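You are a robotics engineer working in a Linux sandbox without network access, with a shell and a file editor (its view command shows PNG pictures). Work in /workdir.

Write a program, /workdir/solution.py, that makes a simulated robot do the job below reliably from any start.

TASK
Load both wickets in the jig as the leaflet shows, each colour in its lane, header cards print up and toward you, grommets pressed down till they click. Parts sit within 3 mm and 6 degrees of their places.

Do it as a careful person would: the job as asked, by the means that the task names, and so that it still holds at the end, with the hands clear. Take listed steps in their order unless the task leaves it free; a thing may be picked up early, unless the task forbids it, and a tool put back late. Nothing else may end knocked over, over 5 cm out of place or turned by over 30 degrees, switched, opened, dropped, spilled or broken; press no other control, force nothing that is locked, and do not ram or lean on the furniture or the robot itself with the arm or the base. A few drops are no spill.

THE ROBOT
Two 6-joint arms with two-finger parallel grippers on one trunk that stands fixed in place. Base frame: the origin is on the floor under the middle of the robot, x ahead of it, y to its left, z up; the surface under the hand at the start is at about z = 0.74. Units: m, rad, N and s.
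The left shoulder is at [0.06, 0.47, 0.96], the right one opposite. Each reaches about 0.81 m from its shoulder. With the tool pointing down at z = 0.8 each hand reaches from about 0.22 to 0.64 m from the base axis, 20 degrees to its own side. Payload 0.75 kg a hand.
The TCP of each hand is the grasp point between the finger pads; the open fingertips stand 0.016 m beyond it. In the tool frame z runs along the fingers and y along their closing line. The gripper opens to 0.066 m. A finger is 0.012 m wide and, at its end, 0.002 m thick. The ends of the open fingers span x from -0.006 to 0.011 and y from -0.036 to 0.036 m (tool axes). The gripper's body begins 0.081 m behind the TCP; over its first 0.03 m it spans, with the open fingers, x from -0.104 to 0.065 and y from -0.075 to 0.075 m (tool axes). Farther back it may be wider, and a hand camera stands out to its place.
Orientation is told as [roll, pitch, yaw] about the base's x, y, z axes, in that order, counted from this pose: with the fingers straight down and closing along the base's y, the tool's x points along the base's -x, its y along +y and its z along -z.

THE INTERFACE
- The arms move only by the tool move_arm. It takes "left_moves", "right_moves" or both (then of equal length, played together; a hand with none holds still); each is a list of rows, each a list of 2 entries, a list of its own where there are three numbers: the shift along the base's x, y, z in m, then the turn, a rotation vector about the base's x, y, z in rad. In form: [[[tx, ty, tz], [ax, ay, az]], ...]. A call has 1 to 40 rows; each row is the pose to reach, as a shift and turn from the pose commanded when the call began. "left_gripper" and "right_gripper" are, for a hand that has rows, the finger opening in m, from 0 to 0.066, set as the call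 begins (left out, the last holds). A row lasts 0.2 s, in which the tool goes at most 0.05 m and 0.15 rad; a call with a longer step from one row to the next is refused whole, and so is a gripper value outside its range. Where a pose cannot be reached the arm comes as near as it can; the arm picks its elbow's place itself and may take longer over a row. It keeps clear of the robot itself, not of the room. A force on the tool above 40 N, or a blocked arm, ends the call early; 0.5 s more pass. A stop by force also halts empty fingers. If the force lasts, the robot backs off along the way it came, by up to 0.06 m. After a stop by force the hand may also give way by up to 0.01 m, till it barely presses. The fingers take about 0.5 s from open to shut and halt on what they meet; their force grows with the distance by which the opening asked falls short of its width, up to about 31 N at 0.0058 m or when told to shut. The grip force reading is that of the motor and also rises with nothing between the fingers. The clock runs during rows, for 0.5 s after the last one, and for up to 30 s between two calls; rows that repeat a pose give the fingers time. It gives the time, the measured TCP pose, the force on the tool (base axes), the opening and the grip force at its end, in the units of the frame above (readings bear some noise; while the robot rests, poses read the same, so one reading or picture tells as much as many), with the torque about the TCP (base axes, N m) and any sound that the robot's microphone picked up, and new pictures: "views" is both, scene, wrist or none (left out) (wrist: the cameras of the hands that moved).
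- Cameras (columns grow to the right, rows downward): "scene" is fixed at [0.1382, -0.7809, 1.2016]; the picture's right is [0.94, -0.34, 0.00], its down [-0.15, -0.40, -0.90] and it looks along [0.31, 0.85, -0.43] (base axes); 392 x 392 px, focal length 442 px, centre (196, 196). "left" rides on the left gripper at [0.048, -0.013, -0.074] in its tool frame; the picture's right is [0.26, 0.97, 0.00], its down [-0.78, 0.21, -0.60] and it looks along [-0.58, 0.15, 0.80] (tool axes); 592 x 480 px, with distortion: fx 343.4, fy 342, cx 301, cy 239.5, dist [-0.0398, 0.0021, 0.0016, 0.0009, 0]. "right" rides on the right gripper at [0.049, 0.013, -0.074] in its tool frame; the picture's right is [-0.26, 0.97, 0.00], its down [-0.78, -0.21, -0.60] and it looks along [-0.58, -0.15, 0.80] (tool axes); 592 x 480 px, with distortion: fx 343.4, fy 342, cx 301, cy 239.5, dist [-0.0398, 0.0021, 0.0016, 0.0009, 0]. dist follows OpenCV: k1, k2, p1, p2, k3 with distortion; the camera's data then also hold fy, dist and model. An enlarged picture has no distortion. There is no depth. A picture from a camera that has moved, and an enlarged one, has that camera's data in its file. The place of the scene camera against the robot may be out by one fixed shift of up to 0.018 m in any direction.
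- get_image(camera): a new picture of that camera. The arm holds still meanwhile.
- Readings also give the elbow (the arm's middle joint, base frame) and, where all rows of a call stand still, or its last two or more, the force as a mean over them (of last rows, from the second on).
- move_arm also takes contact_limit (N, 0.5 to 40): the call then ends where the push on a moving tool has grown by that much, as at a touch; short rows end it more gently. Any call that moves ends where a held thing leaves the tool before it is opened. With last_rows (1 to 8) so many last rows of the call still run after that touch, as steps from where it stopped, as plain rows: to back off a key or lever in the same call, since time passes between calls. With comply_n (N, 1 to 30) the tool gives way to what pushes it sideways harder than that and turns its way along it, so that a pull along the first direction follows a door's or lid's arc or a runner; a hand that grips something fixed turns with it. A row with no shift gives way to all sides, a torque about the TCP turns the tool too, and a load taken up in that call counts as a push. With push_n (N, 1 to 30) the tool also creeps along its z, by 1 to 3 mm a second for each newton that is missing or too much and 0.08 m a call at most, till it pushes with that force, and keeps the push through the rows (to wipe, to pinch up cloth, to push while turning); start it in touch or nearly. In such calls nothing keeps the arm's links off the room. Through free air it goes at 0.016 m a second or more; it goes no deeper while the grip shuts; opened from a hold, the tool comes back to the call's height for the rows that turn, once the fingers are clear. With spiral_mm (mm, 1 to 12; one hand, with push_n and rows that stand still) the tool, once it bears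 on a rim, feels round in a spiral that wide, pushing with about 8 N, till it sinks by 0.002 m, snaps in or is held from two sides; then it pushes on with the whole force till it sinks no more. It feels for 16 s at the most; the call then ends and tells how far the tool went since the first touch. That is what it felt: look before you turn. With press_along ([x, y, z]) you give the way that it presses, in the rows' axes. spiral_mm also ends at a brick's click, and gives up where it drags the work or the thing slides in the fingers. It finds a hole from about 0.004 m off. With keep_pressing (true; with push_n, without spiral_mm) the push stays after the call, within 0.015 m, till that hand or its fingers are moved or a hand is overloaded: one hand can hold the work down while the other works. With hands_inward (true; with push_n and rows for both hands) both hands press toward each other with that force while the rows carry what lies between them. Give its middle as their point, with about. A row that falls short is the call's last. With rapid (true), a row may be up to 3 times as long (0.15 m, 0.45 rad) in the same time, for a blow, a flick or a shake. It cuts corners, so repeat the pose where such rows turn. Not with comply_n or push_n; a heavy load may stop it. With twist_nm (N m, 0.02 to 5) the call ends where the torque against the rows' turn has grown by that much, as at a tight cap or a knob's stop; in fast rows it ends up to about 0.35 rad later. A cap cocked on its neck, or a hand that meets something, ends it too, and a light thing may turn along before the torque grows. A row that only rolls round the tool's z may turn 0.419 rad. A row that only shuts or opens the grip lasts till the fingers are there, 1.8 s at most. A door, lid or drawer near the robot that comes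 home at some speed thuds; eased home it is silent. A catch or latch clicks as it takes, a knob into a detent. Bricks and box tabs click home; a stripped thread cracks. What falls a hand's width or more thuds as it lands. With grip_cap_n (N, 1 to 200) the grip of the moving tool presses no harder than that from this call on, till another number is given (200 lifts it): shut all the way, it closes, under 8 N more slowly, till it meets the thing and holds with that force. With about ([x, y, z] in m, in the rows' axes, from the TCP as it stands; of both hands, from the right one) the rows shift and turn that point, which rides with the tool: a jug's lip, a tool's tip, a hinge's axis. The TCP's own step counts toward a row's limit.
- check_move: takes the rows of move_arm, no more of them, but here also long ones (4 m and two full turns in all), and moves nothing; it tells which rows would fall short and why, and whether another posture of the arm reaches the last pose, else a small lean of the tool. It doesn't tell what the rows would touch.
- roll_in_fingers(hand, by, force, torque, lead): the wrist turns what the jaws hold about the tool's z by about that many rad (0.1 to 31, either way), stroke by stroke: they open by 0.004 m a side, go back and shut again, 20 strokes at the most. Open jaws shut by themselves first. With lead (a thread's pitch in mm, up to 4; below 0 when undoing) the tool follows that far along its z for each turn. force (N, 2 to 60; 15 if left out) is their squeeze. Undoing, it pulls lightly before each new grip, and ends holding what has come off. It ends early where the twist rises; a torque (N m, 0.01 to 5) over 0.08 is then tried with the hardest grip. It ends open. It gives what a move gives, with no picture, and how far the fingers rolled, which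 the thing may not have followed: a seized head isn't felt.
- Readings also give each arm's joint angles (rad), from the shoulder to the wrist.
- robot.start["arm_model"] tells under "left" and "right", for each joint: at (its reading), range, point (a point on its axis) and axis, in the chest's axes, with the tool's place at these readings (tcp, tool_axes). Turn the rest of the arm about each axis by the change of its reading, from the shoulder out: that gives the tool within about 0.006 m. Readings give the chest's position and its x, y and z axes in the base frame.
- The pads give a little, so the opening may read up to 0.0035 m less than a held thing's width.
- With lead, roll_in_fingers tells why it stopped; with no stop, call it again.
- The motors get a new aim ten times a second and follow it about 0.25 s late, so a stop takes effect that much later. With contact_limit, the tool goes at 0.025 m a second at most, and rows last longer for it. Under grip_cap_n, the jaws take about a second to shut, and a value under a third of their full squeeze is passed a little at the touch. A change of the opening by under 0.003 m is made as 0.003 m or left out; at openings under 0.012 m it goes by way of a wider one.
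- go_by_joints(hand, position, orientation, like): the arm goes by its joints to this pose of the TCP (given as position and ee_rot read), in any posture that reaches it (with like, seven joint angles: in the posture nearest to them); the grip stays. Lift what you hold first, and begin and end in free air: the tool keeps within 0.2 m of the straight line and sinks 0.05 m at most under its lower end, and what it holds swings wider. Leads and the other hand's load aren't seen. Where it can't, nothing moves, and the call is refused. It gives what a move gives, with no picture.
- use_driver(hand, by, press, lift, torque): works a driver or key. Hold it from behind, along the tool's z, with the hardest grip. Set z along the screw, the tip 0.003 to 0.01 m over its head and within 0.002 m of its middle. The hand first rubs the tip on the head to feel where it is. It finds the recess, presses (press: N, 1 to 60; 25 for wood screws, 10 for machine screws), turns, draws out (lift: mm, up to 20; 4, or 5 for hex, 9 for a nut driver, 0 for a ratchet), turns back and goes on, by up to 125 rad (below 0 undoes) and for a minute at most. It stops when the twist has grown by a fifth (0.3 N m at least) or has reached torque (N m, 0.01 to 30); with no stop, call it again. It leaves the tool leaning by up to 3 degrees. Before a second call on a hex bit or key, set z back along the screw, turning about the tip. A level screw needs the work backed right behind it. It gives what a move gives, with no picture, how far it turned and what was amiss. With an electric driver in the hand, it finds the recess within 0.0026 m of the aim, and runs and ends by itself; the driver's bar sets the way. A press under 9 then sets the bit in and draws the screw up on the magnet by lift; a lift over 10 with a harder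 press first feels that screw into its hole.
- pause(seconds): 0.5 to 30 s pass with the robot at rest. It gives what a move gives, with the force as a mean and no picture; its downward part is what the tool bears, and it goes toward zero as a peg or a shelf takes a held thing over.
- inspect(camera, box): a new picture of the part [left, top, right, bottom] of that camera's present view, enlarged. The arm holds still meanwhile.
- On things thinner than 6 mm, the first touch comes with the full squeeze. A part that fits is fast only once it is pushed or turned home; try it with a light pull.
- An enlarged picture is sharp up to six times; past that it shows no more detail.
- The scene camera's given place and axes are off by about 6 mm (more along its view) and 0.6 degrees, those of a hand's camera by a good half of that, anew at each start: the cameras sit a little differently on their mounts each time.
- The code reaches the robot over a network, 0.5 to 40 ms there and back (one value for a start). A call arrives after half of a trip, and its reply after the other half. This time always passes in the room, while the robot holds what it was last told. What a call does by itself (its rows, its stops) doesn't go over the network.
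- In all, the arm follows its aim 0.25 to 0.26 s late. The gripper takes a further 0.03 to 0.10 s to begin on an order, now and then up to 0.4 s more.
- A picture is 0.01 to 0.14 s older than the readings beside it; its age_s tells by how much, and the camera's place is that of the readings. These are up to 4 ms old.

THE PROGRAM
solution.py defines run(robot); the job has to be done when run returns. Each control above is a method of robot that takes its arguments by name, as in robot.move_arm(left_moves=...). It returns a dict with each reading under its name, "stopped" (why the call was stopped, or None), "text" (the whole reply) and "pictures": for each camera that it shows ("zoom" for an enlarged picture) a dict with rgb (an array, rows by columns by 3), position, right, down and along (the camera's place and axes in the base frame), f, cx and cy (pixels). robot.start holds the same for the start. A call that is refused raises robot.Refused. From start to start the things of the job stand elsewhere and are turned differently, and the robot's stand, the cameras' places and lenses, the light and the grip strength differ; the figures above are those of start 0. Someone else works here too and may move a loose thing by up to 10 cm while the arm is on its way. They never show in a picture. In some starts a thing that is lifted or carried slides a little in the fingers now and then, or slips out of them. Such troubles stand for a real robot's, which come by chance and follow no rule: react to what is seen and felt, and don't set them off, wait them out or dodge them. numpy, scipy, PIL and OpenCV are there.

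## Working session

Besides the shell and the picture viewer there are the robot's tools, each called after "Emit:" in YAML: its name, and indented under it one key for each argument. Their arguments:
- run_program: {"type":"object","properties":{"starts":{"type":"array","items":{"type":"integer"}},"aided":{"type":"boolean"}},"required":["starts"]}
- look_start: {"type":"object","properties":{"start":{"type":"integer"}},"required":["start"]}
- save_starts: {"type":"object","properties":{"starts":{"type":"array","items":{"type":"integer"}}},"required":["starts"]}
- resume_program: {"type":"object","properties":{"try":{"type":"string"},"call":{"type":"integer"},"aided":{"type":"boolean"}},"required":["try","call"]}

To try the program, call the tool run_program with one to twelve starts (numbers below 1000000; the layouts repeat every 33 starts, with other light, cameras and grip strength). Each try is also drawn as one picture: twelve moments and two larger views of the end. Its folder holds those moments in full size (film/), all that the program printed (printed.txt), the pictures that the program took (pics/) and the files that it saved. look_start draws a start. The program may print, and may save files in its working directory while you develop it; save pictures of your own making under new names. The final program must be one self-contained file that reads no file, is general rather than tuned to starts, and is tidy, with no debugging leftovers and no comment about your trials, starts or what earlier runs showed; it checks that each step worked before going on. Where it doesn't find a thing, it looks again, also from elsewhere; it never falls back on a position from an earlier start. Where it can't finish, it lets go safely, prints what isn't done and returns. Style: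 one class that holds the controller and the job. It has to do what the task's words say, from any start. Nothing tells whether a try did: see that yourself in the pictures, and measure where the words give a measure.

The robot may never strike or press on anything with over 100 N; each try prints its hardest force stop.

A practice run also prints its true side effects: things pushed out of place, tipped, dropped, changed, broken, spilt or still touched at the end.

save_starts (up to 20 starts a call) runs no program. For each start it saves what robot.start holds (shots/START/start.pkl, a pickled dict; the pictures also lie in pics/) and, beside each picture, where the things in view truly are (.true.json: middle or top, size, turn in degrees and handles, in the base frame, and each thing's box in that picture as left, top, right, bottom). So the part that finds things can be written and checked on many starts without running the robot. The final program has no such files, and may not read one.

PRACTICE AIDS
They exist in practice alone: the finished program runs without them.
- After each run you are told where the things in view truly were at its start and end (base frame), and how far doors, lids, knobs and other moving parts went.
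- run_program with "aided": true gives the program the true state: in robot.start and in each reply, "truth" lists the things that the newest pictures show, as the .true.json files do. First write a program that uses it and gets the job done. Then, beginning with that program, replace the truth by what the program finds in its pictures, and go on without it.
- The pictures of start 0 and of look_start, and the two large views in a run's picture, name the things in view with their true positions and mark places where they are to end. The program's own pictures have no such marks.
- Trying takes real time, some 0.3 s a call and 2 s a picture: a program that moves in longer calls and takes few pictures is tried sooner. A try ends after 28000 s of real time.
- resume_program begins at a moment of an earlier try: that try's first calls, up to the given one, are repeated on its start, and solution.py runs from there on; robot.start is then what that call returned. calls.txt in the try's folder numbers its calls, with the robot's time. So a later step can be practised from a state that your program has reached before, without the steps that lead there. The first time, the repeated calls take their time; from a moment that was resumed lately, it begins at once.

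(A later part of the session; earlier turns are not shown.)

Emit:
run_program:
  starts: [1,2,3,5,8,12,15,17]
  aided: true

```text
start 1: the program ran to its end; ended at 1305 s after 712 calls; force stops 0; side effects: none; picture: runs/065_start1/film.png
truly, at the start (base frame, m): wire wicket middle [0.534, 0.247, 0.786], turned -72.0 degrees; backing card middle [0.369, 0.451, 0.756], turned -94.0 degrees; blue bag wad middle [0.372, 0.236, 0.747], turned -87.0 degrees; blue bag wad middle [0.337, 0.36, 0.747], turned -86.0 degrees; header card middle [0.521, 0.44, 0.756], turned -94.0 degrees; wire wicket middle [0.553, -0.055, 0.786], turned -70.0 degrees; backing card middle [0.318, -0.259, 0.756], turned -117.0 degrees; pink bag wad middle [0.309, -0.048, 0.747], turned -91.0 degrees; pink bag wad middle [0.298, -0.13, 0.747], turned -90.0 degrees; header card middle [0.453, -0.328, 0.756], turned -117.0 degrees; rubber grommet middle [0.599, 0.387, 0.746], turned -29.0 degrees; rubber grommet middle [0.347, 0.516, 0.746], turned -39.0 degrees; rubber grommet middle [0.496, -0.045, 0.746], turned -155.0 degrees; wire holder middle [0.534, 0.247, 0.753], turned -72.0 degrees; card rest middle [0.36, -0.28, 0.747], turned -117.0 degrees; wire holder middle [0.553, -0.055, 0.753], turned -70.0 degrees
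truly, at the end (base frame, m): wire wicket middle [0.478, 0.152, 0.786], turned -90.0 degrees; backing card middle [0.402, 0.152, 0.768], turned -90.0 degrees; blue bag wad middle [0.372, 0.236, 0.747], turned -87.0 degrees; blue bag wad middle [0.337, 0.36, 0.747], turned -86.0 degrees; header card middle [0.521, 0.44, 0.756], turned -94.0 degrees; wire wicket middle [0.481, 0.048, 0.786], turned -90.0 degrees; backing card middle [0.401, 0.049, 0.799], turned -90.0 degrees; pink bag wad middle [0.309, -0.048, 0.747], turned -91.0 degrees; pink bag wad middle [0.298, -0.13, 0.747], turned -90.0 degrees; header card middle [0.453, -0.328, 0.756], turned -117.0 degrees; rubber grommet middle [0.496, -0.045, 0.746], turned -155.0 degrees; wire holder middle [0.553, -0.057, 0.753], turned -69.0 degrees; wire holder middle [0.532, 0.248, 0.753], turned -72.0 degrees; leaflet middle [0.722, 0.063, 0.873], turned -92.0 degrees; card rest middle [0.36, -0.28, 0.747], turned -117.0 degrees; card rest middle [0.416, 0.447, 0.747], turned -94.0 degrees
real 957 s ['Trouble: dropped', "Trouble: the backing doesn't show in its place", 'Trouble: the left arm was stopped: stopped in row 10 (left hand): the ', 'Trouble: dropped', "Trouble: the backing doesn't show in its place", "Trouble: the backing doesn't show in its place", "Trouble: the backing doesn't show in its place", "Trouble: the backing doesn't show in its place"]

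start 2: the program ran to its end; ended at 1816 s after 1001 calls; force stops 0; side effects: none; picture: runs/065_start2/film.png
truly, at the start (base frame, m): wire wicket middle [0.487, 0.237, 0.786], turned -90.0 degrees; backing card middle [0.342, 0.458, 0.756], turned -87.0 degrees; blue bag wad middle [0.585, 0.117, 0.747], turned 178.0 degrees; blue bag wad middle [0.282, 0.279, 0.747], turned -68.0 degrees; header card middle [0.494, 0.467, 0.756], turned -87.0 degrees; backing card middle [0.323, -0.245, 0.756], turned -81.0 degrees; pink bag wad middle [0.343, -0.061, 0.747], turned -81.0 degrees; pink bag wad middle [0.328, -0.15, 0.747], turned -91.0 degrees; header card middle [0.473, -0.221, 0.756], turned -81.0 degrees; rubber grommet middle [0.609, 0.344, 0.746], turned 58.0 degrees; rubber grommet middle [0.658, -0.13, 0.746], turned -102.0 degrees; rubber grommet middle [0.565, -0.159, 0.746], turned 129.0 degrees; card rest middle [0.37, -0.237, 0.747], turned -81.0 degrees; wire holder middle [0.487, 0.237, 0.753], turned -90.0 degrees; wire holder middle [0.493, -0.043, 0.753], turned -104.0 degrees; card rest middle [0.389, 0.461, 0.747], turned -87.0 degrees
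truly, at the end (base frame, m): wire wicket middle [0.48, 0.152, 0.786], turned -91.0 degrees; backing card middle [0.402, 0.153, 0.768], turned -91.0 degrees; blue bag wad middle [0.403, 0.153, 0.791], turned -90.0 degrees; blue bag wad middle [0.402, 0.153, 0.777], turned -90.0 degrees; header card middle [0.474, 0.152, 0.8], turned -90.0 degrees; wire wicket middle [0.48, 0.048, 0.786], turned -90.0 degrees; backing card middle [0.403, 0.048, 0.768], turned -90.0 degrees; pink bag wad middle [0.403, 0.048, 0.777], turned -90.0 degrees; pink bag wad middle [0.404, 0.047, 0.791], turned -90.0 degrees; header card middle [0.475, 0.047, 0.8], turned -90.0 degrees; rubber grommet middle [0.658, -0.13, 0.746], turned -102.0 degrees; rubber grommet middle [0.565, -0.159, 0.746], turned 129.0 degrees; wire holder middle [0.492, -0.043, 0.753], turned -104.0 degrees; wire holder middle [0.485, 0.238, 0.753], turned -90.0 degrees; leaflet middle [0.752, 0.153, 0.873], turned -88.0 degrees; card rest middle [0.369, -0.238, 0.747], turned -81.0 degrees
real 1173 s ['Trouble: the left arm was stopped: stopped in row 22 (left hand): the ', 'Trouble: dropped', 'Trouble: dropped', 'Trouble: dropped', 'Trouble: dropped', 'Trouble: dropped', 'Trouble: dropped', 'Trouble: dropped']

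start 3: the program ran to its end; ended at 1847 s after 1019 calls; force stops 0; side effects: none; picture: runs/065_start3/film.png
truly, at the start (base frame, m): wire wicket middle [0.503, 0.382, 0.786], turned -121.0 degrees; backing card middle [0.33, 0.531, 0.756], turned -76.0 degrees; blue bag wad middle [0.356, 0.308, 0.747], turned -91.0 degrees; blue bag wad middle [0.349, 0.386, 0.747], turned -87.0 degrees; header card middle [0.477, 0.567, 0.756], turned -76.0 degrees; wire wicket middle [0.553, -0.007, 0.786], turned -79.0 degrees; backing card middle [0.418, -0.251, 0.756], turned -72.0 degrees; pink bag wad middle [0.31, -0.008, 0.747], turned -88.0 degrees; pink bag wad middle [0.369, -0.105, 0.747], turned -85.0 degrees; header card middle [0.563, -0.204, 0.756], turned -72.0 degrees; rubber grommet middle [0.585, 0.22, 0.746], turned 131.0 degrees; rubber grommet middle [0.571, 0.334, 0.746], turned 93.0 degrees; rubber grommet middle [0.256, 0.056, 0.746], turned 33.0 degrees; rubber grommet middle [0.577, 0.079, 0.746], turned 29.0 degrees; wire holder middle [0.503, 0.382, 0.753], turned -121.0 degrees; wire holder middle [0.553, -0.007, 0.753], turned -79.0 degrees
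truly, at the end (base frame, m): wire wicket middle [0.48, 0.202, 0.786], turned -90.0 degrees; backing card middle [0.402, 0.202, 0.768], turned -91.0 degrees; blue bag wad middle [0.403, 0.202, 0.777], turned -90.0 degrees; blue bag wad middle [0.402, 0.202, 0.791], turned -90.0 degrees; header card middle [0.474, 0.202, 0.8], turned -90.0 degrees; wire wicket middle [0.48, 0.098, 0.786], turned -90.0 degrees; pink bag wad middle [0.403, 0.098, 0.777], turned -89.0 degrees; pink bag wad middle [0.403, 0.098, 0.791], turned -90.0 degrees; header card middle [0.475, 0.098, 0.8], turned -90.0 degrees; rubber grommet middle [0.585, 0.22, 0.746], turned 131.0 degrees; wire holder middle [0.551, -0.005, 0.753], turned -78.0 degrees; wire holder middle [0.5, 0.383, 0.753], turned -121.0 degrees; leaflet middle [0.733, 0.172, 0.873], turned -96.0 degrees; card rest middle [0.463, -0.237, 0.747], turned -72.0 degrees; card rest middle [0.376, 0.542, 0.747], turned -76.0 degrees
real 1188 s ['Trouble: dropped', 'Trouble: the left arm was stopped: stopped in row 6 (left hand): the h', 'Trouble: dropped', 'Trouble: dropped', 'Trouble: dropped', 'Trouble: dropped', 'Trouble: the left arm was stopped: stopped in row 6 (left hand): the h', 'Trouble: dropped']

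start 5: the program ran to its end; ended at 1709 s after 1037 calls; force stops 0; side effects: none; picture: runs/065_start5/film.png
truly, at the start (base frame, m): wire wicket middle [0.522, 0.161, 0.786], turned -113.0 degrees; backing card middle [0.35, 0.383, 0.756], turned -107.0 degrees; blue bag wad middle [0.326, 0.154, 0.747], turned -94.0 degrees; blue bag wad middle [0.31, 0.252, 0.747], turned -89.0 degrees; header card middle [0.495, 0.338, 0.756], turned -107.0 degrees; wire wicket middle [0.485, -0.228, 0.786], turned -96.0 degrees; backing card middle [0.407, -0.375, 0.756], turned -106.0 degrees; pink bag wad middle [0.336, -0.175, 0.747], turned -84.0 degrees; pink bag wad middle [0.334, -0.257, 0.747], turned -89.0 degrees; header card middle [0.554, -0.416, 0.756], turned -106.0 degrees; rubber grommet middle [0.564, 0.04, 0.746], turned 28.0 degrees; rubber grommet middle [0.619, 0.231, 0.746], turned 24.0 degrees; rubber grommet middle [0.541, -0.283, 0.746], turned 37.0 degrees; rubber grommet middle [0.542, -0.193, 0.746], turned 146.0 degrees; card rest middle [0.452, -0.388, 0.747], turned -106.0 degrees; wire holder middle [0.485, -0.228, 0.753], turned -96.0 degrees
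truly, at the end (base frame, m): wire wicket middle [0.48, 0.052, 0.786], turned -90.0 degrees; backing card middle [0.404, 0.049, 0.768], turned -88.0 degrees; blue bag wad middle [0.404, 0.051, 0.777], turned -90.0 degrees; blue bag wad middle [0.404, 0.051, 0.791], turned -90.0 degrees; header card middle [0.474, 0.052, 0.8], turned -90.0 degrees; wire wicket middle [0.479, -0.052, 0.786], turned -90.0 degrees; backing card middle [0.402, -0.052, 0.768], turned -89.0 degrees; pink bag wad middle [0.403, -0.053, 0.777], turned -90.0 degrees; pink bag wad middle [0.401, -0.052, 0.791], turned -91.0 degrees; header card middle [0.473, -0.052, 0.8], turned -90.0 degrees; rubber grommet middle [0.55, 0.239, 0.746], turned 15.0 degrees; rubber grommet middle [0.619, 0.231, 0.746], turned 24.0 degrees; rubber grommet middle [0.542, -0.193, 0.746], turned 146.0 degrees; wire holder middle [0.484, -0.227, 0.753], turned -96.0 degrees; wire holder middle [0.521, 0.162, 0.753], turned -113.0 degrees; leaflet middle [0.736, -0.088, 0.873], turned -92.0 degrees
real 1068 s ['Trouble: dropped', 'Trouble: dropped', 'Trouble: dropped', 'Trouble: dropped', 'Trouble: dropped', 'Trouble: dropped', 'Trouble: dropped', 'Trouble: dropped']

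start 8: the program ran to its end; ended at 655 s after 345 calls; force stops 0; side effects: none; picture: runs/065_start8/film.png
truly, at the start (base frame, m): wire wicket middle [0.553, 0.186, 0.786], turned -84.0 degrees; backing card middle [0.388, 0.317, 0.756], turned -72.0 degrees; blue bag wad middle [0.379, 0.18, 0.747], turned -86.0 degrees; blue bag wad middle [0.415, 0.472, 0.747], turned 100.0 degrees; header card middle [0.533, 0.363, 0.756], turned -72.0 degrees; wire wicket middle [0.574, -0.158, 0.786], turned -103.0 degrees; backing card middle [0.366, -0.371, 0.756], turned -106.0 degrees; pink bag wad middle [0.36, -0.142, 0.747], turned -101.0 degrees; pink bag wad middle [0.476, -0.265, 0.747], turned -89.0 degrees; header card middle [0.512, -0.413, 0.756], turned -106.0 degrees; rubber grommet middle [0.609, -0.049, 0.746], turned 122.0 degrees; rubber grommet middle [0.672, 0.282, 0.746], turned -149.0 degrees; rubber grommet middle [0.598, -0.289, 0.746], turned 127.0 degrees; rubber grommet middle [0.627, 0.049, 0.746], turned 112.0 degrees; wire holder middle [0.553, 0.186, 0.753], turned -84.0 degrees; card rest middle [0.412, -0.384, 0.747], turned -106.0 degrees
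truly, at the end (base frame, m): wire wicket middle [0.53, 0.052, 0.786], turned -90.0 degrees; backing card middle [0.454, 0.052, 0.768], turned -90.0 degrees; blue bag wad middle [0.379, 0.18, 0.747], turned -86.0 degrees; blue bag wad middle [0.415, 0.472, 0.747], turned 100.0 degrees; header card middle [0.533, 0.363, 0.756], turned -72.0 degrees; wire wicket middle [0.53, -0.052, 0.786], turned -90.0 degrees; backing card middle [0.366, -0.371, 0.756], turned -106.0 degrees; pink bag wad middle [0.36, -0.142, 0.747], turned -101.0 degrees; pink bag wad middle [0.476, -0.265, 0.747], turned -89.0 degrees; header card middle [0.512, -0.413, 0.756], turned -106.0 degrees; rubber grommet middle [0.551, 0.289, 0.746], turned 178.0 degrees; wire holder middle [0.553, 0.185, 0.753], turned -84.0 degrees; card rest middle [0.433, 0.331, 0.747], turned -72.0 degrees; wire holder middle [0.573, -0.158, 0.753], turned -103.0 degrees; card rest middle [0.412, -0.384, 0.747], turned -106.0 degrees; leaflet middle [0.793, 0.022, 0.873], turned -88.0 degrees
real 394 s ["Trouble: the grommet isn't where it was", 'Trouble: dropped', 'Trouble: the left arm stays off its aim', 'Trouble: the left arm stays off its aim', 'Trouble: the left arm stays off its aim', 'Trouble: the left arm stays off its aim', 'Trouble: the left arm stays off its aim', 'Trouble: the left arm stays off its aim']

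start 12: the program ran to its end; ended at 811 s after 400 calls; force stops 0; side effects: none; picture: runs/065_start12/film.png
truly, at the start (base frame, m): wire wicket middle [0.568, 0.196, 0.786], turned -123.0 degrees; backing card middle [0.463, 0.36, 0.756], turned -86.0 degrees; blue bag wad middle [0.378, 0.155, 0.747], turned -106.0 degrees; blue bag wad middle [0.422, 0.255, 0.747], turned -89.0 degrees; header card middle [0.615, 0.372, 0.756], turned -86.0 degrees; wire wicket middle [0.614, -0.189, 0.786], turned -92.0 degrees; backing card middle [0.398, -0.345, 0.756], turned -90.0 degrees; pink bag wad middle [0.402, -0.151, 0.747], turned -106.0 degrees; pink bag wad middle [0.418, -0.264, 0.747], turned -92.0 degrees; header card middle [0.55, -0.345, 0.756], turned -90.0 degrees; rubber grommet middle [0.46, 0.434, 0.746], turned 30.0 degrees; rubber grommet middle [0.544, -0.42, 0.746], turned -136.0 degrees; rubber grommet middle [0.599, -0.12, 0.746], turned -176.0 degrees; card rest middle [0.445, -0.345, 0.747], turned -90.0 degrees; wire holder middle [0.568, 0.196, 0.753], turned -123.0 degrees; wire holder middle [0.614, -0.189, 0.753], turned -92.0 degrees
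truly, at the end (base frame, m): wire wicket middle [0.528, 0.052, 0.786], turned -90.0 degrees; backing card middle [0.451, 0.053, 0.768], turned -90.0 degrees; blue bag wad middle [0.378, 0.155, 0.747], turned -106.0 degrees; blue bag wad middle [0.422, 0.255, 0.747], turned -89.0 degrees; header card middle [0.615, 0.372, 0.756], turned -86.0 degrees; wire wicket middle [0.531, -0.052, 0.786], turned -89.0 degrees; backing card middle [0.454, -0.057, 0.768], turned -87.0 degrees; pink bag wad middle [0.402, -0.151, 0.747], turned -106.0 degrees; pink bag wad middle [0.418, -0.264, 0.747], turned -92.0 degrees; header card middle [0.55, -0.345, 0.756], turned -90.0 degrees; rubber grommet middle [0.544, -0.42, 0.746], turned -136.0 degrees; rubber grommet middle [0.599, -0.12, 0.746], turned -176.0 degrees; wire holder middle [0.566, 0.196, 0.753], turned -124.0 degrees; wire holder middle [0.614, -0.189, 0.753], turned -92.0 degrees; card rest middle [0.445, -0.345, 0.747], turned -90.0 degrees; card rest middle [0.51, 0.364, 0.747], turned -86.0 degrees
real 577 s ['Trouble: dropped', 'Trouble: dropped', 'Trouble: the fingers missed the backing', 'Trouble: the left arm stays off its aim', 'Trouble: the left arm stays off its aim', 'Trouble: the left arm stays off its aim', 'Trouble: the left arm stays off its aim', 'Trouble: the left arm stays off its aim']

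start 15: the program ran to its end; ended at 1067 s after 569 calls; force stops 0; side effects: none; picture: runs/065_start15/film.png
truly, at the start (base frame, m): wire wicket middle [0.54, 0.186, 0.786], turned -61.0 degrees; backing card middle [0.344, 0.397, 0.756], turned -99.0 degrees; blue bag wad middle [0.344, 0.152, 0.747], turned -106.0 degrees; blue bag wad middle [0.351, 0.263, 0.747], turned -84.0 degrees; header card middle [0.494, 0.373, 0.756], turned -99.0 degrees; wire wicket middle [0.507, -0.226, 0.786], turned -78.0 degrees; backing card middle [0.48, -0.351, 0.756], turned -97.0 degrees; pink bag wad middle [0.313, -0.164, 0.747], turned -96.0 degrees; pink bag wad middle [0.365, -0.261, 0.747], turned -88.0 degrees; header card middle [0.631, -0.369, 0.756], turned -97.0 degrees; rubber grommet middle [0.547, 0.114, 0.746], turned -31.0 degrees; rubber grommet middle [0.703, 0.316, 0.746], turned 68.0 degrees; rubber grommet middle [0.621, -0.096, 0.746], turned -30.0 degrees; rubber grommet middle [0.576, -0.18, 0.746], turned -38.0 degrees; wire holder middle [0.507, -0.226, 0.753], turned -78.0 degrees; wire holder middle [0.54, 0.186, 0.753], turned -61.0 degrees
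truly, at the end (base frame, m): wire wicket middle [0.479, 0.052, 0.786], turned -90.0 degrees; blue bag wad middle [0.402, 0.051, 0.777], turned -90.0 degrees; blue bag wad middle [0.351, 0.263, 0.747], turned -84.0 degrees; header card middle [0.494, 0.373, 0.756], turned -99.0 degrees; backing card middle [0.402, -0.052, 0.768], turned -90.0 degrees; pink bag wad middle [0.313, -0.164, 0.747], turned -96.0 degrees; pink bag wad middle [0.365, -0.261, 0.747], turned -88.0 degrees; header card middle [0.631, -0.369, 0.756], turned -97.0 degrees; rubber grommet middle [0.547, 0.114, 0.746], turned -31.0 degrees; wire holder middle [0.539, 0.187, 0.753], turned -61.0 degrees; wire holder middle [0.505, -0.226, 0.753], turned -78.0 degrees; leaflet middle [0.757, 0.048, 0.873], turned -93.0 degrees; card rest middle [0.39, 0.39, 0.747], turned -99.0 degrees; card rest middle [0.527, -0.357, 0.747], turned -97.0 degrees
real 793 s ['Trouble: dropped', 'Trouble: dropped', 'Trouble: the fingers missed the backing', 'Trouble: the fingers missed the backing', 'Trouble: the fingers missed the backing', 'Trouble: the fingers missed the backing', 'Trouble: the fingers missed the backing', 'Trouble: dropped']

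start 17: the program ran to its end; ended at 1523 s after 882 calls; force stops 0; side effects: none; picture: runs/065_start17/film.png
truly, at the start (base frame, m): wire wicket middle [0.536, 0.25, 0.786], turned -83.0 degrees; backing card middle [0.403, 0.479, 0.756], turned -96.0 degrees; blue bag wad middle [0.343, 0.281, 0.747], turned -93.0 degrees; blue bag wad middle [0.295, 0.368, 0.747], turned -94.0 degrees; header card middle [0.554, 0.462, 0.756], turned -96.0 degrees; backing card middle [0.354, -0.244, 0.756], turned -87.0 degrees; pink bag wad middle [0.369, -0.062, 0.747], turned -90.0 degrees; pink bag wad middle [0.31, -0.142, 0.747], turned -94.0 degrees; header card middle [0.506, -0.235, 0.756], turned -87.0 degrees; rubber grommet middle [0.571, 0.361, 0.746], turned -152.0 degrees; rubber grommet middle [0.318, -0.361, 0.746], turned -103.0 degrees; rubber grommet middle [0.631, -0.098, 0.746], turned -146.0 degrees; card rest middle [0.401, -0.241, 0.747], turned -87.0 degrees; wire holder middle [0.536, 0.25, 0.753], turned -83.0 degrees; wire holder middle [0.561, -0.023, 0.753], turned -122.0 degrees
truly, at the end (base frame, m): wire wicket middle [0.48, 0.152, 0.786], turned -90.0 degrees; backing card middle [0.402, 0.153, 0.768], turned -90.0 degrees; blue bag wad middle [0.403, 0.153, 0.777], turned -90.0 degrees; blue bag wad middle [0.403, 0.154, 0.791], turned -91.0 degrees; header card middle [0.475, 0.152, 0.8], turned -90.0 degrees; wire wicket middle [0.481, 0.048, 0.786], turned -90.0 degrees; backing card middle [0.403, 0.048, 0.768], turned -90.0 degrees; pink bag wad middle [0.404, 0.048, 0.777], turned -90.0 degrees; pink bag wad middle [0.405, 0.048, 0.791], turned -90.0 degrees; header card middle [0.476, 0.047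, 0.8], turned -91.0 degrees; rubber grommet middle [0.318, -0.361, 0.746], turned -103.0 degrees; rubber grommet middle [0.631, -0.098, 0.746], turned -146.0 degrees; wire holder middle [0.559, -0.023, 0.753], turned -122.0 degrees; wire holder middle [0.533, 0.252, 0.753], turned -83.0 degrees; card rest middle [0.401, -0.241, 0.747], turned -87.0 degrees; leaflet middle [0.755, 0.188, 0.873], turned -89.0 degrees
real 1001 s ['Trouble: dropped', 'Trouble: dropped', 'Trouble: dropped', 'Trouble: dropped', 'Trouble: dropped', 'Trouble: dropped', 'Trouble: dropped', 'Trouble: a header lies print down']
```

```bash
cd /workdir; for s in 1 8 12 15; do echo "=== $s"; awk '/DROP/{f=1} f' runs/065_start$s/dev.txt | cut -c1-170; done
```

```text
=== 1
  [292] DROP A backing [-2.5 53.9 93.6]
Trouble: dropped
  [303] best_fit backing 20s #114 0.43 0.38 0.76 0.61 0.43 0.38 0.75 0.59 0.27 0.10 -> 0.76
  [309] best_fit backing 15s #124 0.46 0.39 0.76 0.62 0.46 0.40 0.77 0.62 -> 0.76
  [309] FOUND backing [-77.  54.  59.] y-0 t20 true[-0. -0.  1.] y0 t20
[309] PICK AGAIN backing
Trouble: the backing doesn't show in its place
  [355] best_fit backing 34s #135 0.31 0.27 0.69 0.57 0.45 0.41 0.35 0.32 0.81 0.65 0.81 0.57 0.60 0.65 -> 0.81
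  [361] best_fit backing 24s #149 0.43 0.38 0.83 0.64 0.43 0.42 0.83 0.65 -> 0.83
  [361] FOUND backing [-80.  60.  59.] y2 t19 true[-0. -1.  0.] y2 t20
[361] PICK back l c0.9 y-0 l5 at(-77,0,-2)
  [401] thread x22 (-0.9 1.0 -6.8)
  [403] STOPPED stopped in row 10 (left hand): the held thing left the tool; the commanded pose is now the measured one
Trouble: the left arm was stopped: stopped in row 10 (left hand): the held thing left the tool; the commanded pose is now the measured one
  [414] best_fit backing 23s #166 0.78 0.64 0.77 0.62 0.80 0.63 0.57 0.61 0.48 0.49 0.30 0.09 -> 0.80
  [420] best_fit backing 11s #178 0.83 0.69 0.82 0.69 0.83 0.69 0.52 0.53 -> 0.83
  [420] FOUND backing [-75.  53.  26.] y0 t0 true[-1. -1.  2.] y0 t0
[420] PICK AGAIN backing
  [448] seated [-0.8 -1.1 -0.6] s0.74 true[-0.  1.  1.] y0 t0 
[448] PICK back r c2.5 y-0 l20 at(-92,0,-0)
  [469] DROP A backing [ -3.6 -52.1  97.3]
Trouble: dropped
  [481] best_fit backing 23s #196 0.43 0.42 0.78 0.62 0.45 0.40 0.37 0.37 0.27 0.25 0.40 0.28 0.78 0.65 0.25 0.14 -> 0.78
  [487] best_fit backing 10s #212 0.42 0.36 0.78 0.61 0.40 0.35 0.79 0.63 -> 0.79
  [487] FOUND backing [-79. -51.  59.] y-0 t20 true[-0. -1.  1.] y0 t20
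[487] PICK AGAIN backing
Trouble: the backing doesn't show in its place
  [519] best_fit backing 27s #223 0.43 0.40 0.80 0.64 0.45 0.40 0.31 0.33 0.33 0.20 0.24 0.15 0.80 0.65 -> 0.80
  [525] best_fit backing 14s #237 0.43 0.37 0.86 0.70 0.39 0.34 0.86 0.67 -> 0.86
  [525] FOUND backing [-78. -51.  59.] y0 t20 true[-1. -1.  1.] y0 t20
[525] PICK AGAIN backing
Trouble: the backing doesn't show in its place
  [560] best_fit backing 19s #248 0.45 0.42 0.81 0.66 0.43 0.40 0.36 0.36 0.36 0.22 0.80 0.65 0.32 0.15 -> 0.81
  [566] best_fit backing 10s #262 0.50 0.42 0.84 0.63 0.49 0.42 0.82 0.66 -> 0.84
  [566] FOUND backing [-79. -50.  59.] y0 t20 true[ 0. -1.  0.] y0 t20
[566] PICK AGAIN backing
Trouble: the backing doesn't show in its place
  [595] best_fit backing 26s #273 0.45 0.40 0.83 0.66 0.45 0.40 0.34 0.35 0.32 0.21 0.82 0.68 0.23 0.18 -> 0.83
  [601] best_fit backing 8s #287 0.39 0.33 0.78 0.63 0.39 0.35 0.78 0.62 -> 0.78
  [601] FOUND backing [-79. -51.  59.] y0 t20 true[-0. -1.  0.] y0 t20
[601] PICK AGAIN backing
Trouble: the backing doesn't show in its place
  [635] best_fit backing 18s #298 0.43 0.38 0.81 0.62 0.44 0.40 0.35 0.35 0.36 0.18 0.23 0.15 0.28 0.18 -> 0.81
  [641] best_fit backing 7s #312 0.43 0.38 0.86 0.71 0.41 0.35 0.86 0.70 -> 0.86
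  [641] FOUND backing [-79. -51.  59.] y0 t20 true[-0. -1.  0.] y0 t20
[641] PICK AGAIN backing
Trouble: the backing doesn't show in its place
  [679] best_fit backing 15s #323 0.45 0.42 0.80 0.65 0.48 0.42 0.36 0.36 0.35 0.21 0.22 0.16 0.29 0.11 -> 0.80
  [685] best_fit backing 7s #337 0.50 0.42 0.82 0.67 0.50 0.45 0.83 0.68 -> 0.83
  [685] FOUND backing [-79. -50.  59.] y0 t20 true[-0. -1.  1.] y0 t20
[685] PICK AGAIN backing
Trouble: the backing doesn't show in its place
=== 8
  [264] DROP B backing [ 1.1 51.8 89.6]
Trouble: dropped
  [275] best_fit backing 20s #110 0.81 0.66 0.81 0.66 0.80 0.65 0.49 0.50 0.46 0.22 0.47 0.53 0.56 0.58 -> 0.81
  [281] best_fit backing 13s #124 0.79 0.67 0.79 0.67 0.80 0.67 0.64 0.71 0.49 0.56 0.55 0.58 -> 0.80
  [281] FOUND backing [-76.  52.  27.] y0 t3 true[-0. -0.  1.] y0 t0
[281] PICK AGAIN backing
Trouble: the left arm stays off its aim
[290] PICK AGAIN backing
Trouble: the left arm stays off its aim
[299] PICK AGAIN backing
Trouble: the left arm stays off its aim
[308] PICK AGAIN backing
Trouble: the left arm stays off its aim
[317] PICK AGAIN backing
Trouble: the left arm stays off its aim
[326] PICK AGAIN backing
Trouble: the left arm stays off its aim
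[335] PICK AGAIN backing
Trouble: the left arm stays off its aim
=== 12
  [212] DROP A backing [ 0.4 52.5 92.1]
Trouble: dropped
  [223] best_fit backing 33s #110 0.78 0.65 0.79 0.65 0.80 0.65 0.54 0.83 0.31 0.12 0.57 0.65 0.51 0.43 -> 0.80
  [229] best_fit backing 11s #124 0.81 0.68 0.81 0.69 0.83 0.69 0.61 0.56 0.61 0.56 0.44 0.46 0.47 0.44 -> 0.83
  [229] FOUND backing [-77.  52.  27.] y0 t2 true[-0. -0.  1.] y0 t0
[229] PICK AGAIN backing
  [260] seated [-0.8  0.1 -0.9] s0.67 true[-1.  1.  1.] y0 t0 
[260] PICK back r c1.1 y-0 l10 at(-77,0,-1)
  [293] thread x15 (-2.2 0.1 -6.4)
  [293] DROP B backing [ -1.6 -52.   79.5]
Trouble: dropped
  [304] best_fit backing 28s #148 0.79 0.59 0.79 0.59 0.79 0.60 0.46 0.52 0.47 0.53 0.43 0.35 0.56 0.49 -> 0.79
  [310] best_fit backing 18s #162 0.74 0.62 0.74 0.62 0.73 0.62 0.48 0.50 0.49 0.51 0.42 0.42 -> 0.74
  [310] FOUND backing [-76. -53.  32.] y0 t6 true[-0.  1. -4.] y0 t0
[310] PICK AGAIN backing
Trouble: the fingers missed the backing
  [338] best_fit backing 47s #176 0.73 0.56 0.82 0.67 0.77 0.60 0.48 0.52 0.52 0.59 0.47 0.52 0.54 0.60 0.55 0.47 -> 0.82
  [344] best_fit backing 23s #192 0.77 0.59 0.75 0.61 0.72 0.59 0.48 0.50 0.43 0.44 0.47 0.47 -> 0.77
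  [344] FOUND backing [-76. -57.  27.] y3 t6 true[-0.  0.  1.] y3 t0
[344] PICK AGAIN backing
Trouble: the left arm stays off its aim
[354] PICK AGAIN backing
Trouble: the left arm stays off its aim
[363] PICK AGAIN backing
Trouble: the left arm stays off its aim
[372] PICK AGAIN backing
Trouble: the left arm stays off its aim
[381] PICK AGAIN backing
Trouble: the left arm stays off its aim
[390] PICK AGAIN backing
Trouble: the left arm stays off its aim
=== 15
  [204] DROP D backing [-20.9  51.2  98.1]
Trouble: dropped
  [215] best_fit backing 28s #106 0.63 0.56 0.66 0.56 0.83 0.67 0.73 0.61 0.83 0.63 0.84 0.66 0.84 0.63 0.86 0.60 -> 0.86
  [221] best_fit backing 12s #122 0.63 0.52 0.66 0.53 0.84 0.66 0.84 0.66 0.84 0.61 -> 0.84
  [221] FOUND backing [-98.  51.  27.] y0 t1 true[-1. -0.  1.] y0 t0
[221] PICK back l c4.0 y-0 l15 at(-77,0,-1)
  [256] thread x16 (-0.8 0.5 -6.7)
  [270] seated [-0.9  0.  -1.2] s0.98 true[-0. -0.  1.] y0 t0 
[270] PICK back r c0.7 y-0 l5 at(-77,0,-2)
  [302] thread x14 (-1.2 -0.5 -7.4)
  [302] DROP B backing [ -1.4 -52.5  80. ]
Trouble: dropped
  [313] best_fit backing 28s #149 0.85 0.67 0.85 0.67 0.84 0.67 0.72 0.84 0.64 0.56 0.51 0.55 0.51 0.52 -> 0.85
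  [319] best_fit backing 16s #163 0.76 0.61 0.74 0.60 0.75 0.61 0.52 0.51 0.41 0.45 -> 0.76
  [319] FOUND backing [-76. -53.  29.] y1 t4 true[-0.  0. -1.] y1 t0
[319] PICK AGAIN backing
Trouble: the fingers missed the backing
  [342] best_fit backing 42s #175 0.77 0.65 0.79 0.66 0.79 0.65 0.60 0.55 0.54 0.60 0.49 0.53 0.48 0.43 -> 0.79
  [348] best_fit backing 20s #189 0.78 0.60 0.78 0.59 0.69 0.57 0.50 0.55 -> 0.78
  [348] FOUND backing [-75. -48.  32.] y-3 t7 true[-1.  1. -4.] y-2 t0
[348] PICK AGAIN backing
Trouble: the fingers missed the backing
  [369] best_fit backing 21s #199 0.87 0.69 0.86 0.70 0.85 0.70 0.73 0.64 0.56 0.61 0.61 0.69 0.60 0.49 -> 0.86
  [375] best_fit backing 8s #213 0.76 0.62 0.74 0.62 0.75 0.62 0.55 0.51 -> 0.76
  [375] FOUND backing [-76. -55.  31.] y3 t5 true[-0. -0. -3.] y3 t0
[375] PICK AGAIN backing
Trouble: the fingers missed the backing
  [398] best_fit backing 20s #223 0.83 0.68 0.85 0.68 0.86 0.69 0.63 0.85 0.62 0.55 0.49 0.53 0.52 0.43 -> 0.85
  [404] best_fit backing 12s #237 0.72 0.74 0.68 0.58 0.81 0.57 0.53 0.52 -> 0.81
  [404] FOUND backing [-76. -44.  32.] y-5 t7 true[-1.  0. -4.] y-5 t0
[404] PICK AGAIN backing
Trouble: the fingers missed the backing
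  [434] best_fit backing 22s #247 0.89 0.71 0.86 0.73 0.85 0.68 0.68 0.84 0.63 0.71 0.55 0.60 0.61 0.52 0.68 0.62 -> 0.89
  [440] best_fit backing 9s #263 0.72 0.58 0.71 0.59 0.72 0.59 0.54 0.50 0.45 0.42 -> 0.72
  [440] FOUND backing [-77. -56.  30.] y4 t5 true[-0. -0. -2.] y4 t0
[440] PICK AGAIN backing
Trouble: the fingers missed the backing
  [464] best_fit backing 15s #275 0.81 0.67 0.81 0.66 0.80 0.64 0.64 0.75 0.61 0.55 0.63 0.55 0.57 0.46 0.47 0.49 -> 0.81
  [470] best_fit backing 10s #291 0.69 0.55 0.88 0.57 0.70 0.58 0.51 0.50 -> 0.88
  [470] FOUND backing [-76. -43.  27.] y-5 t2 true[-1. -1.  1.] y-5 t0
[470] PICK AGAIN backing
  [509] seated [ 0.  4. -1.] s0.93 true[-0.  0.  1.] y-2 t0 
[509] PICK AGAIN backing
  [532] seated [-0.8 -0.  -1. ] s0.98 true[-0.  0.  1.] y0 t0 
[532] PICK blue l c0.8 y-0 l10 at(-77,0,5)
  [567] thread x14 (-0.3 -0.4 0.0)
  [567] DROP B blue [-3.5 51.8 87. ]
  [568] TEXT ['heard: thud']
Trouble: dropped
```

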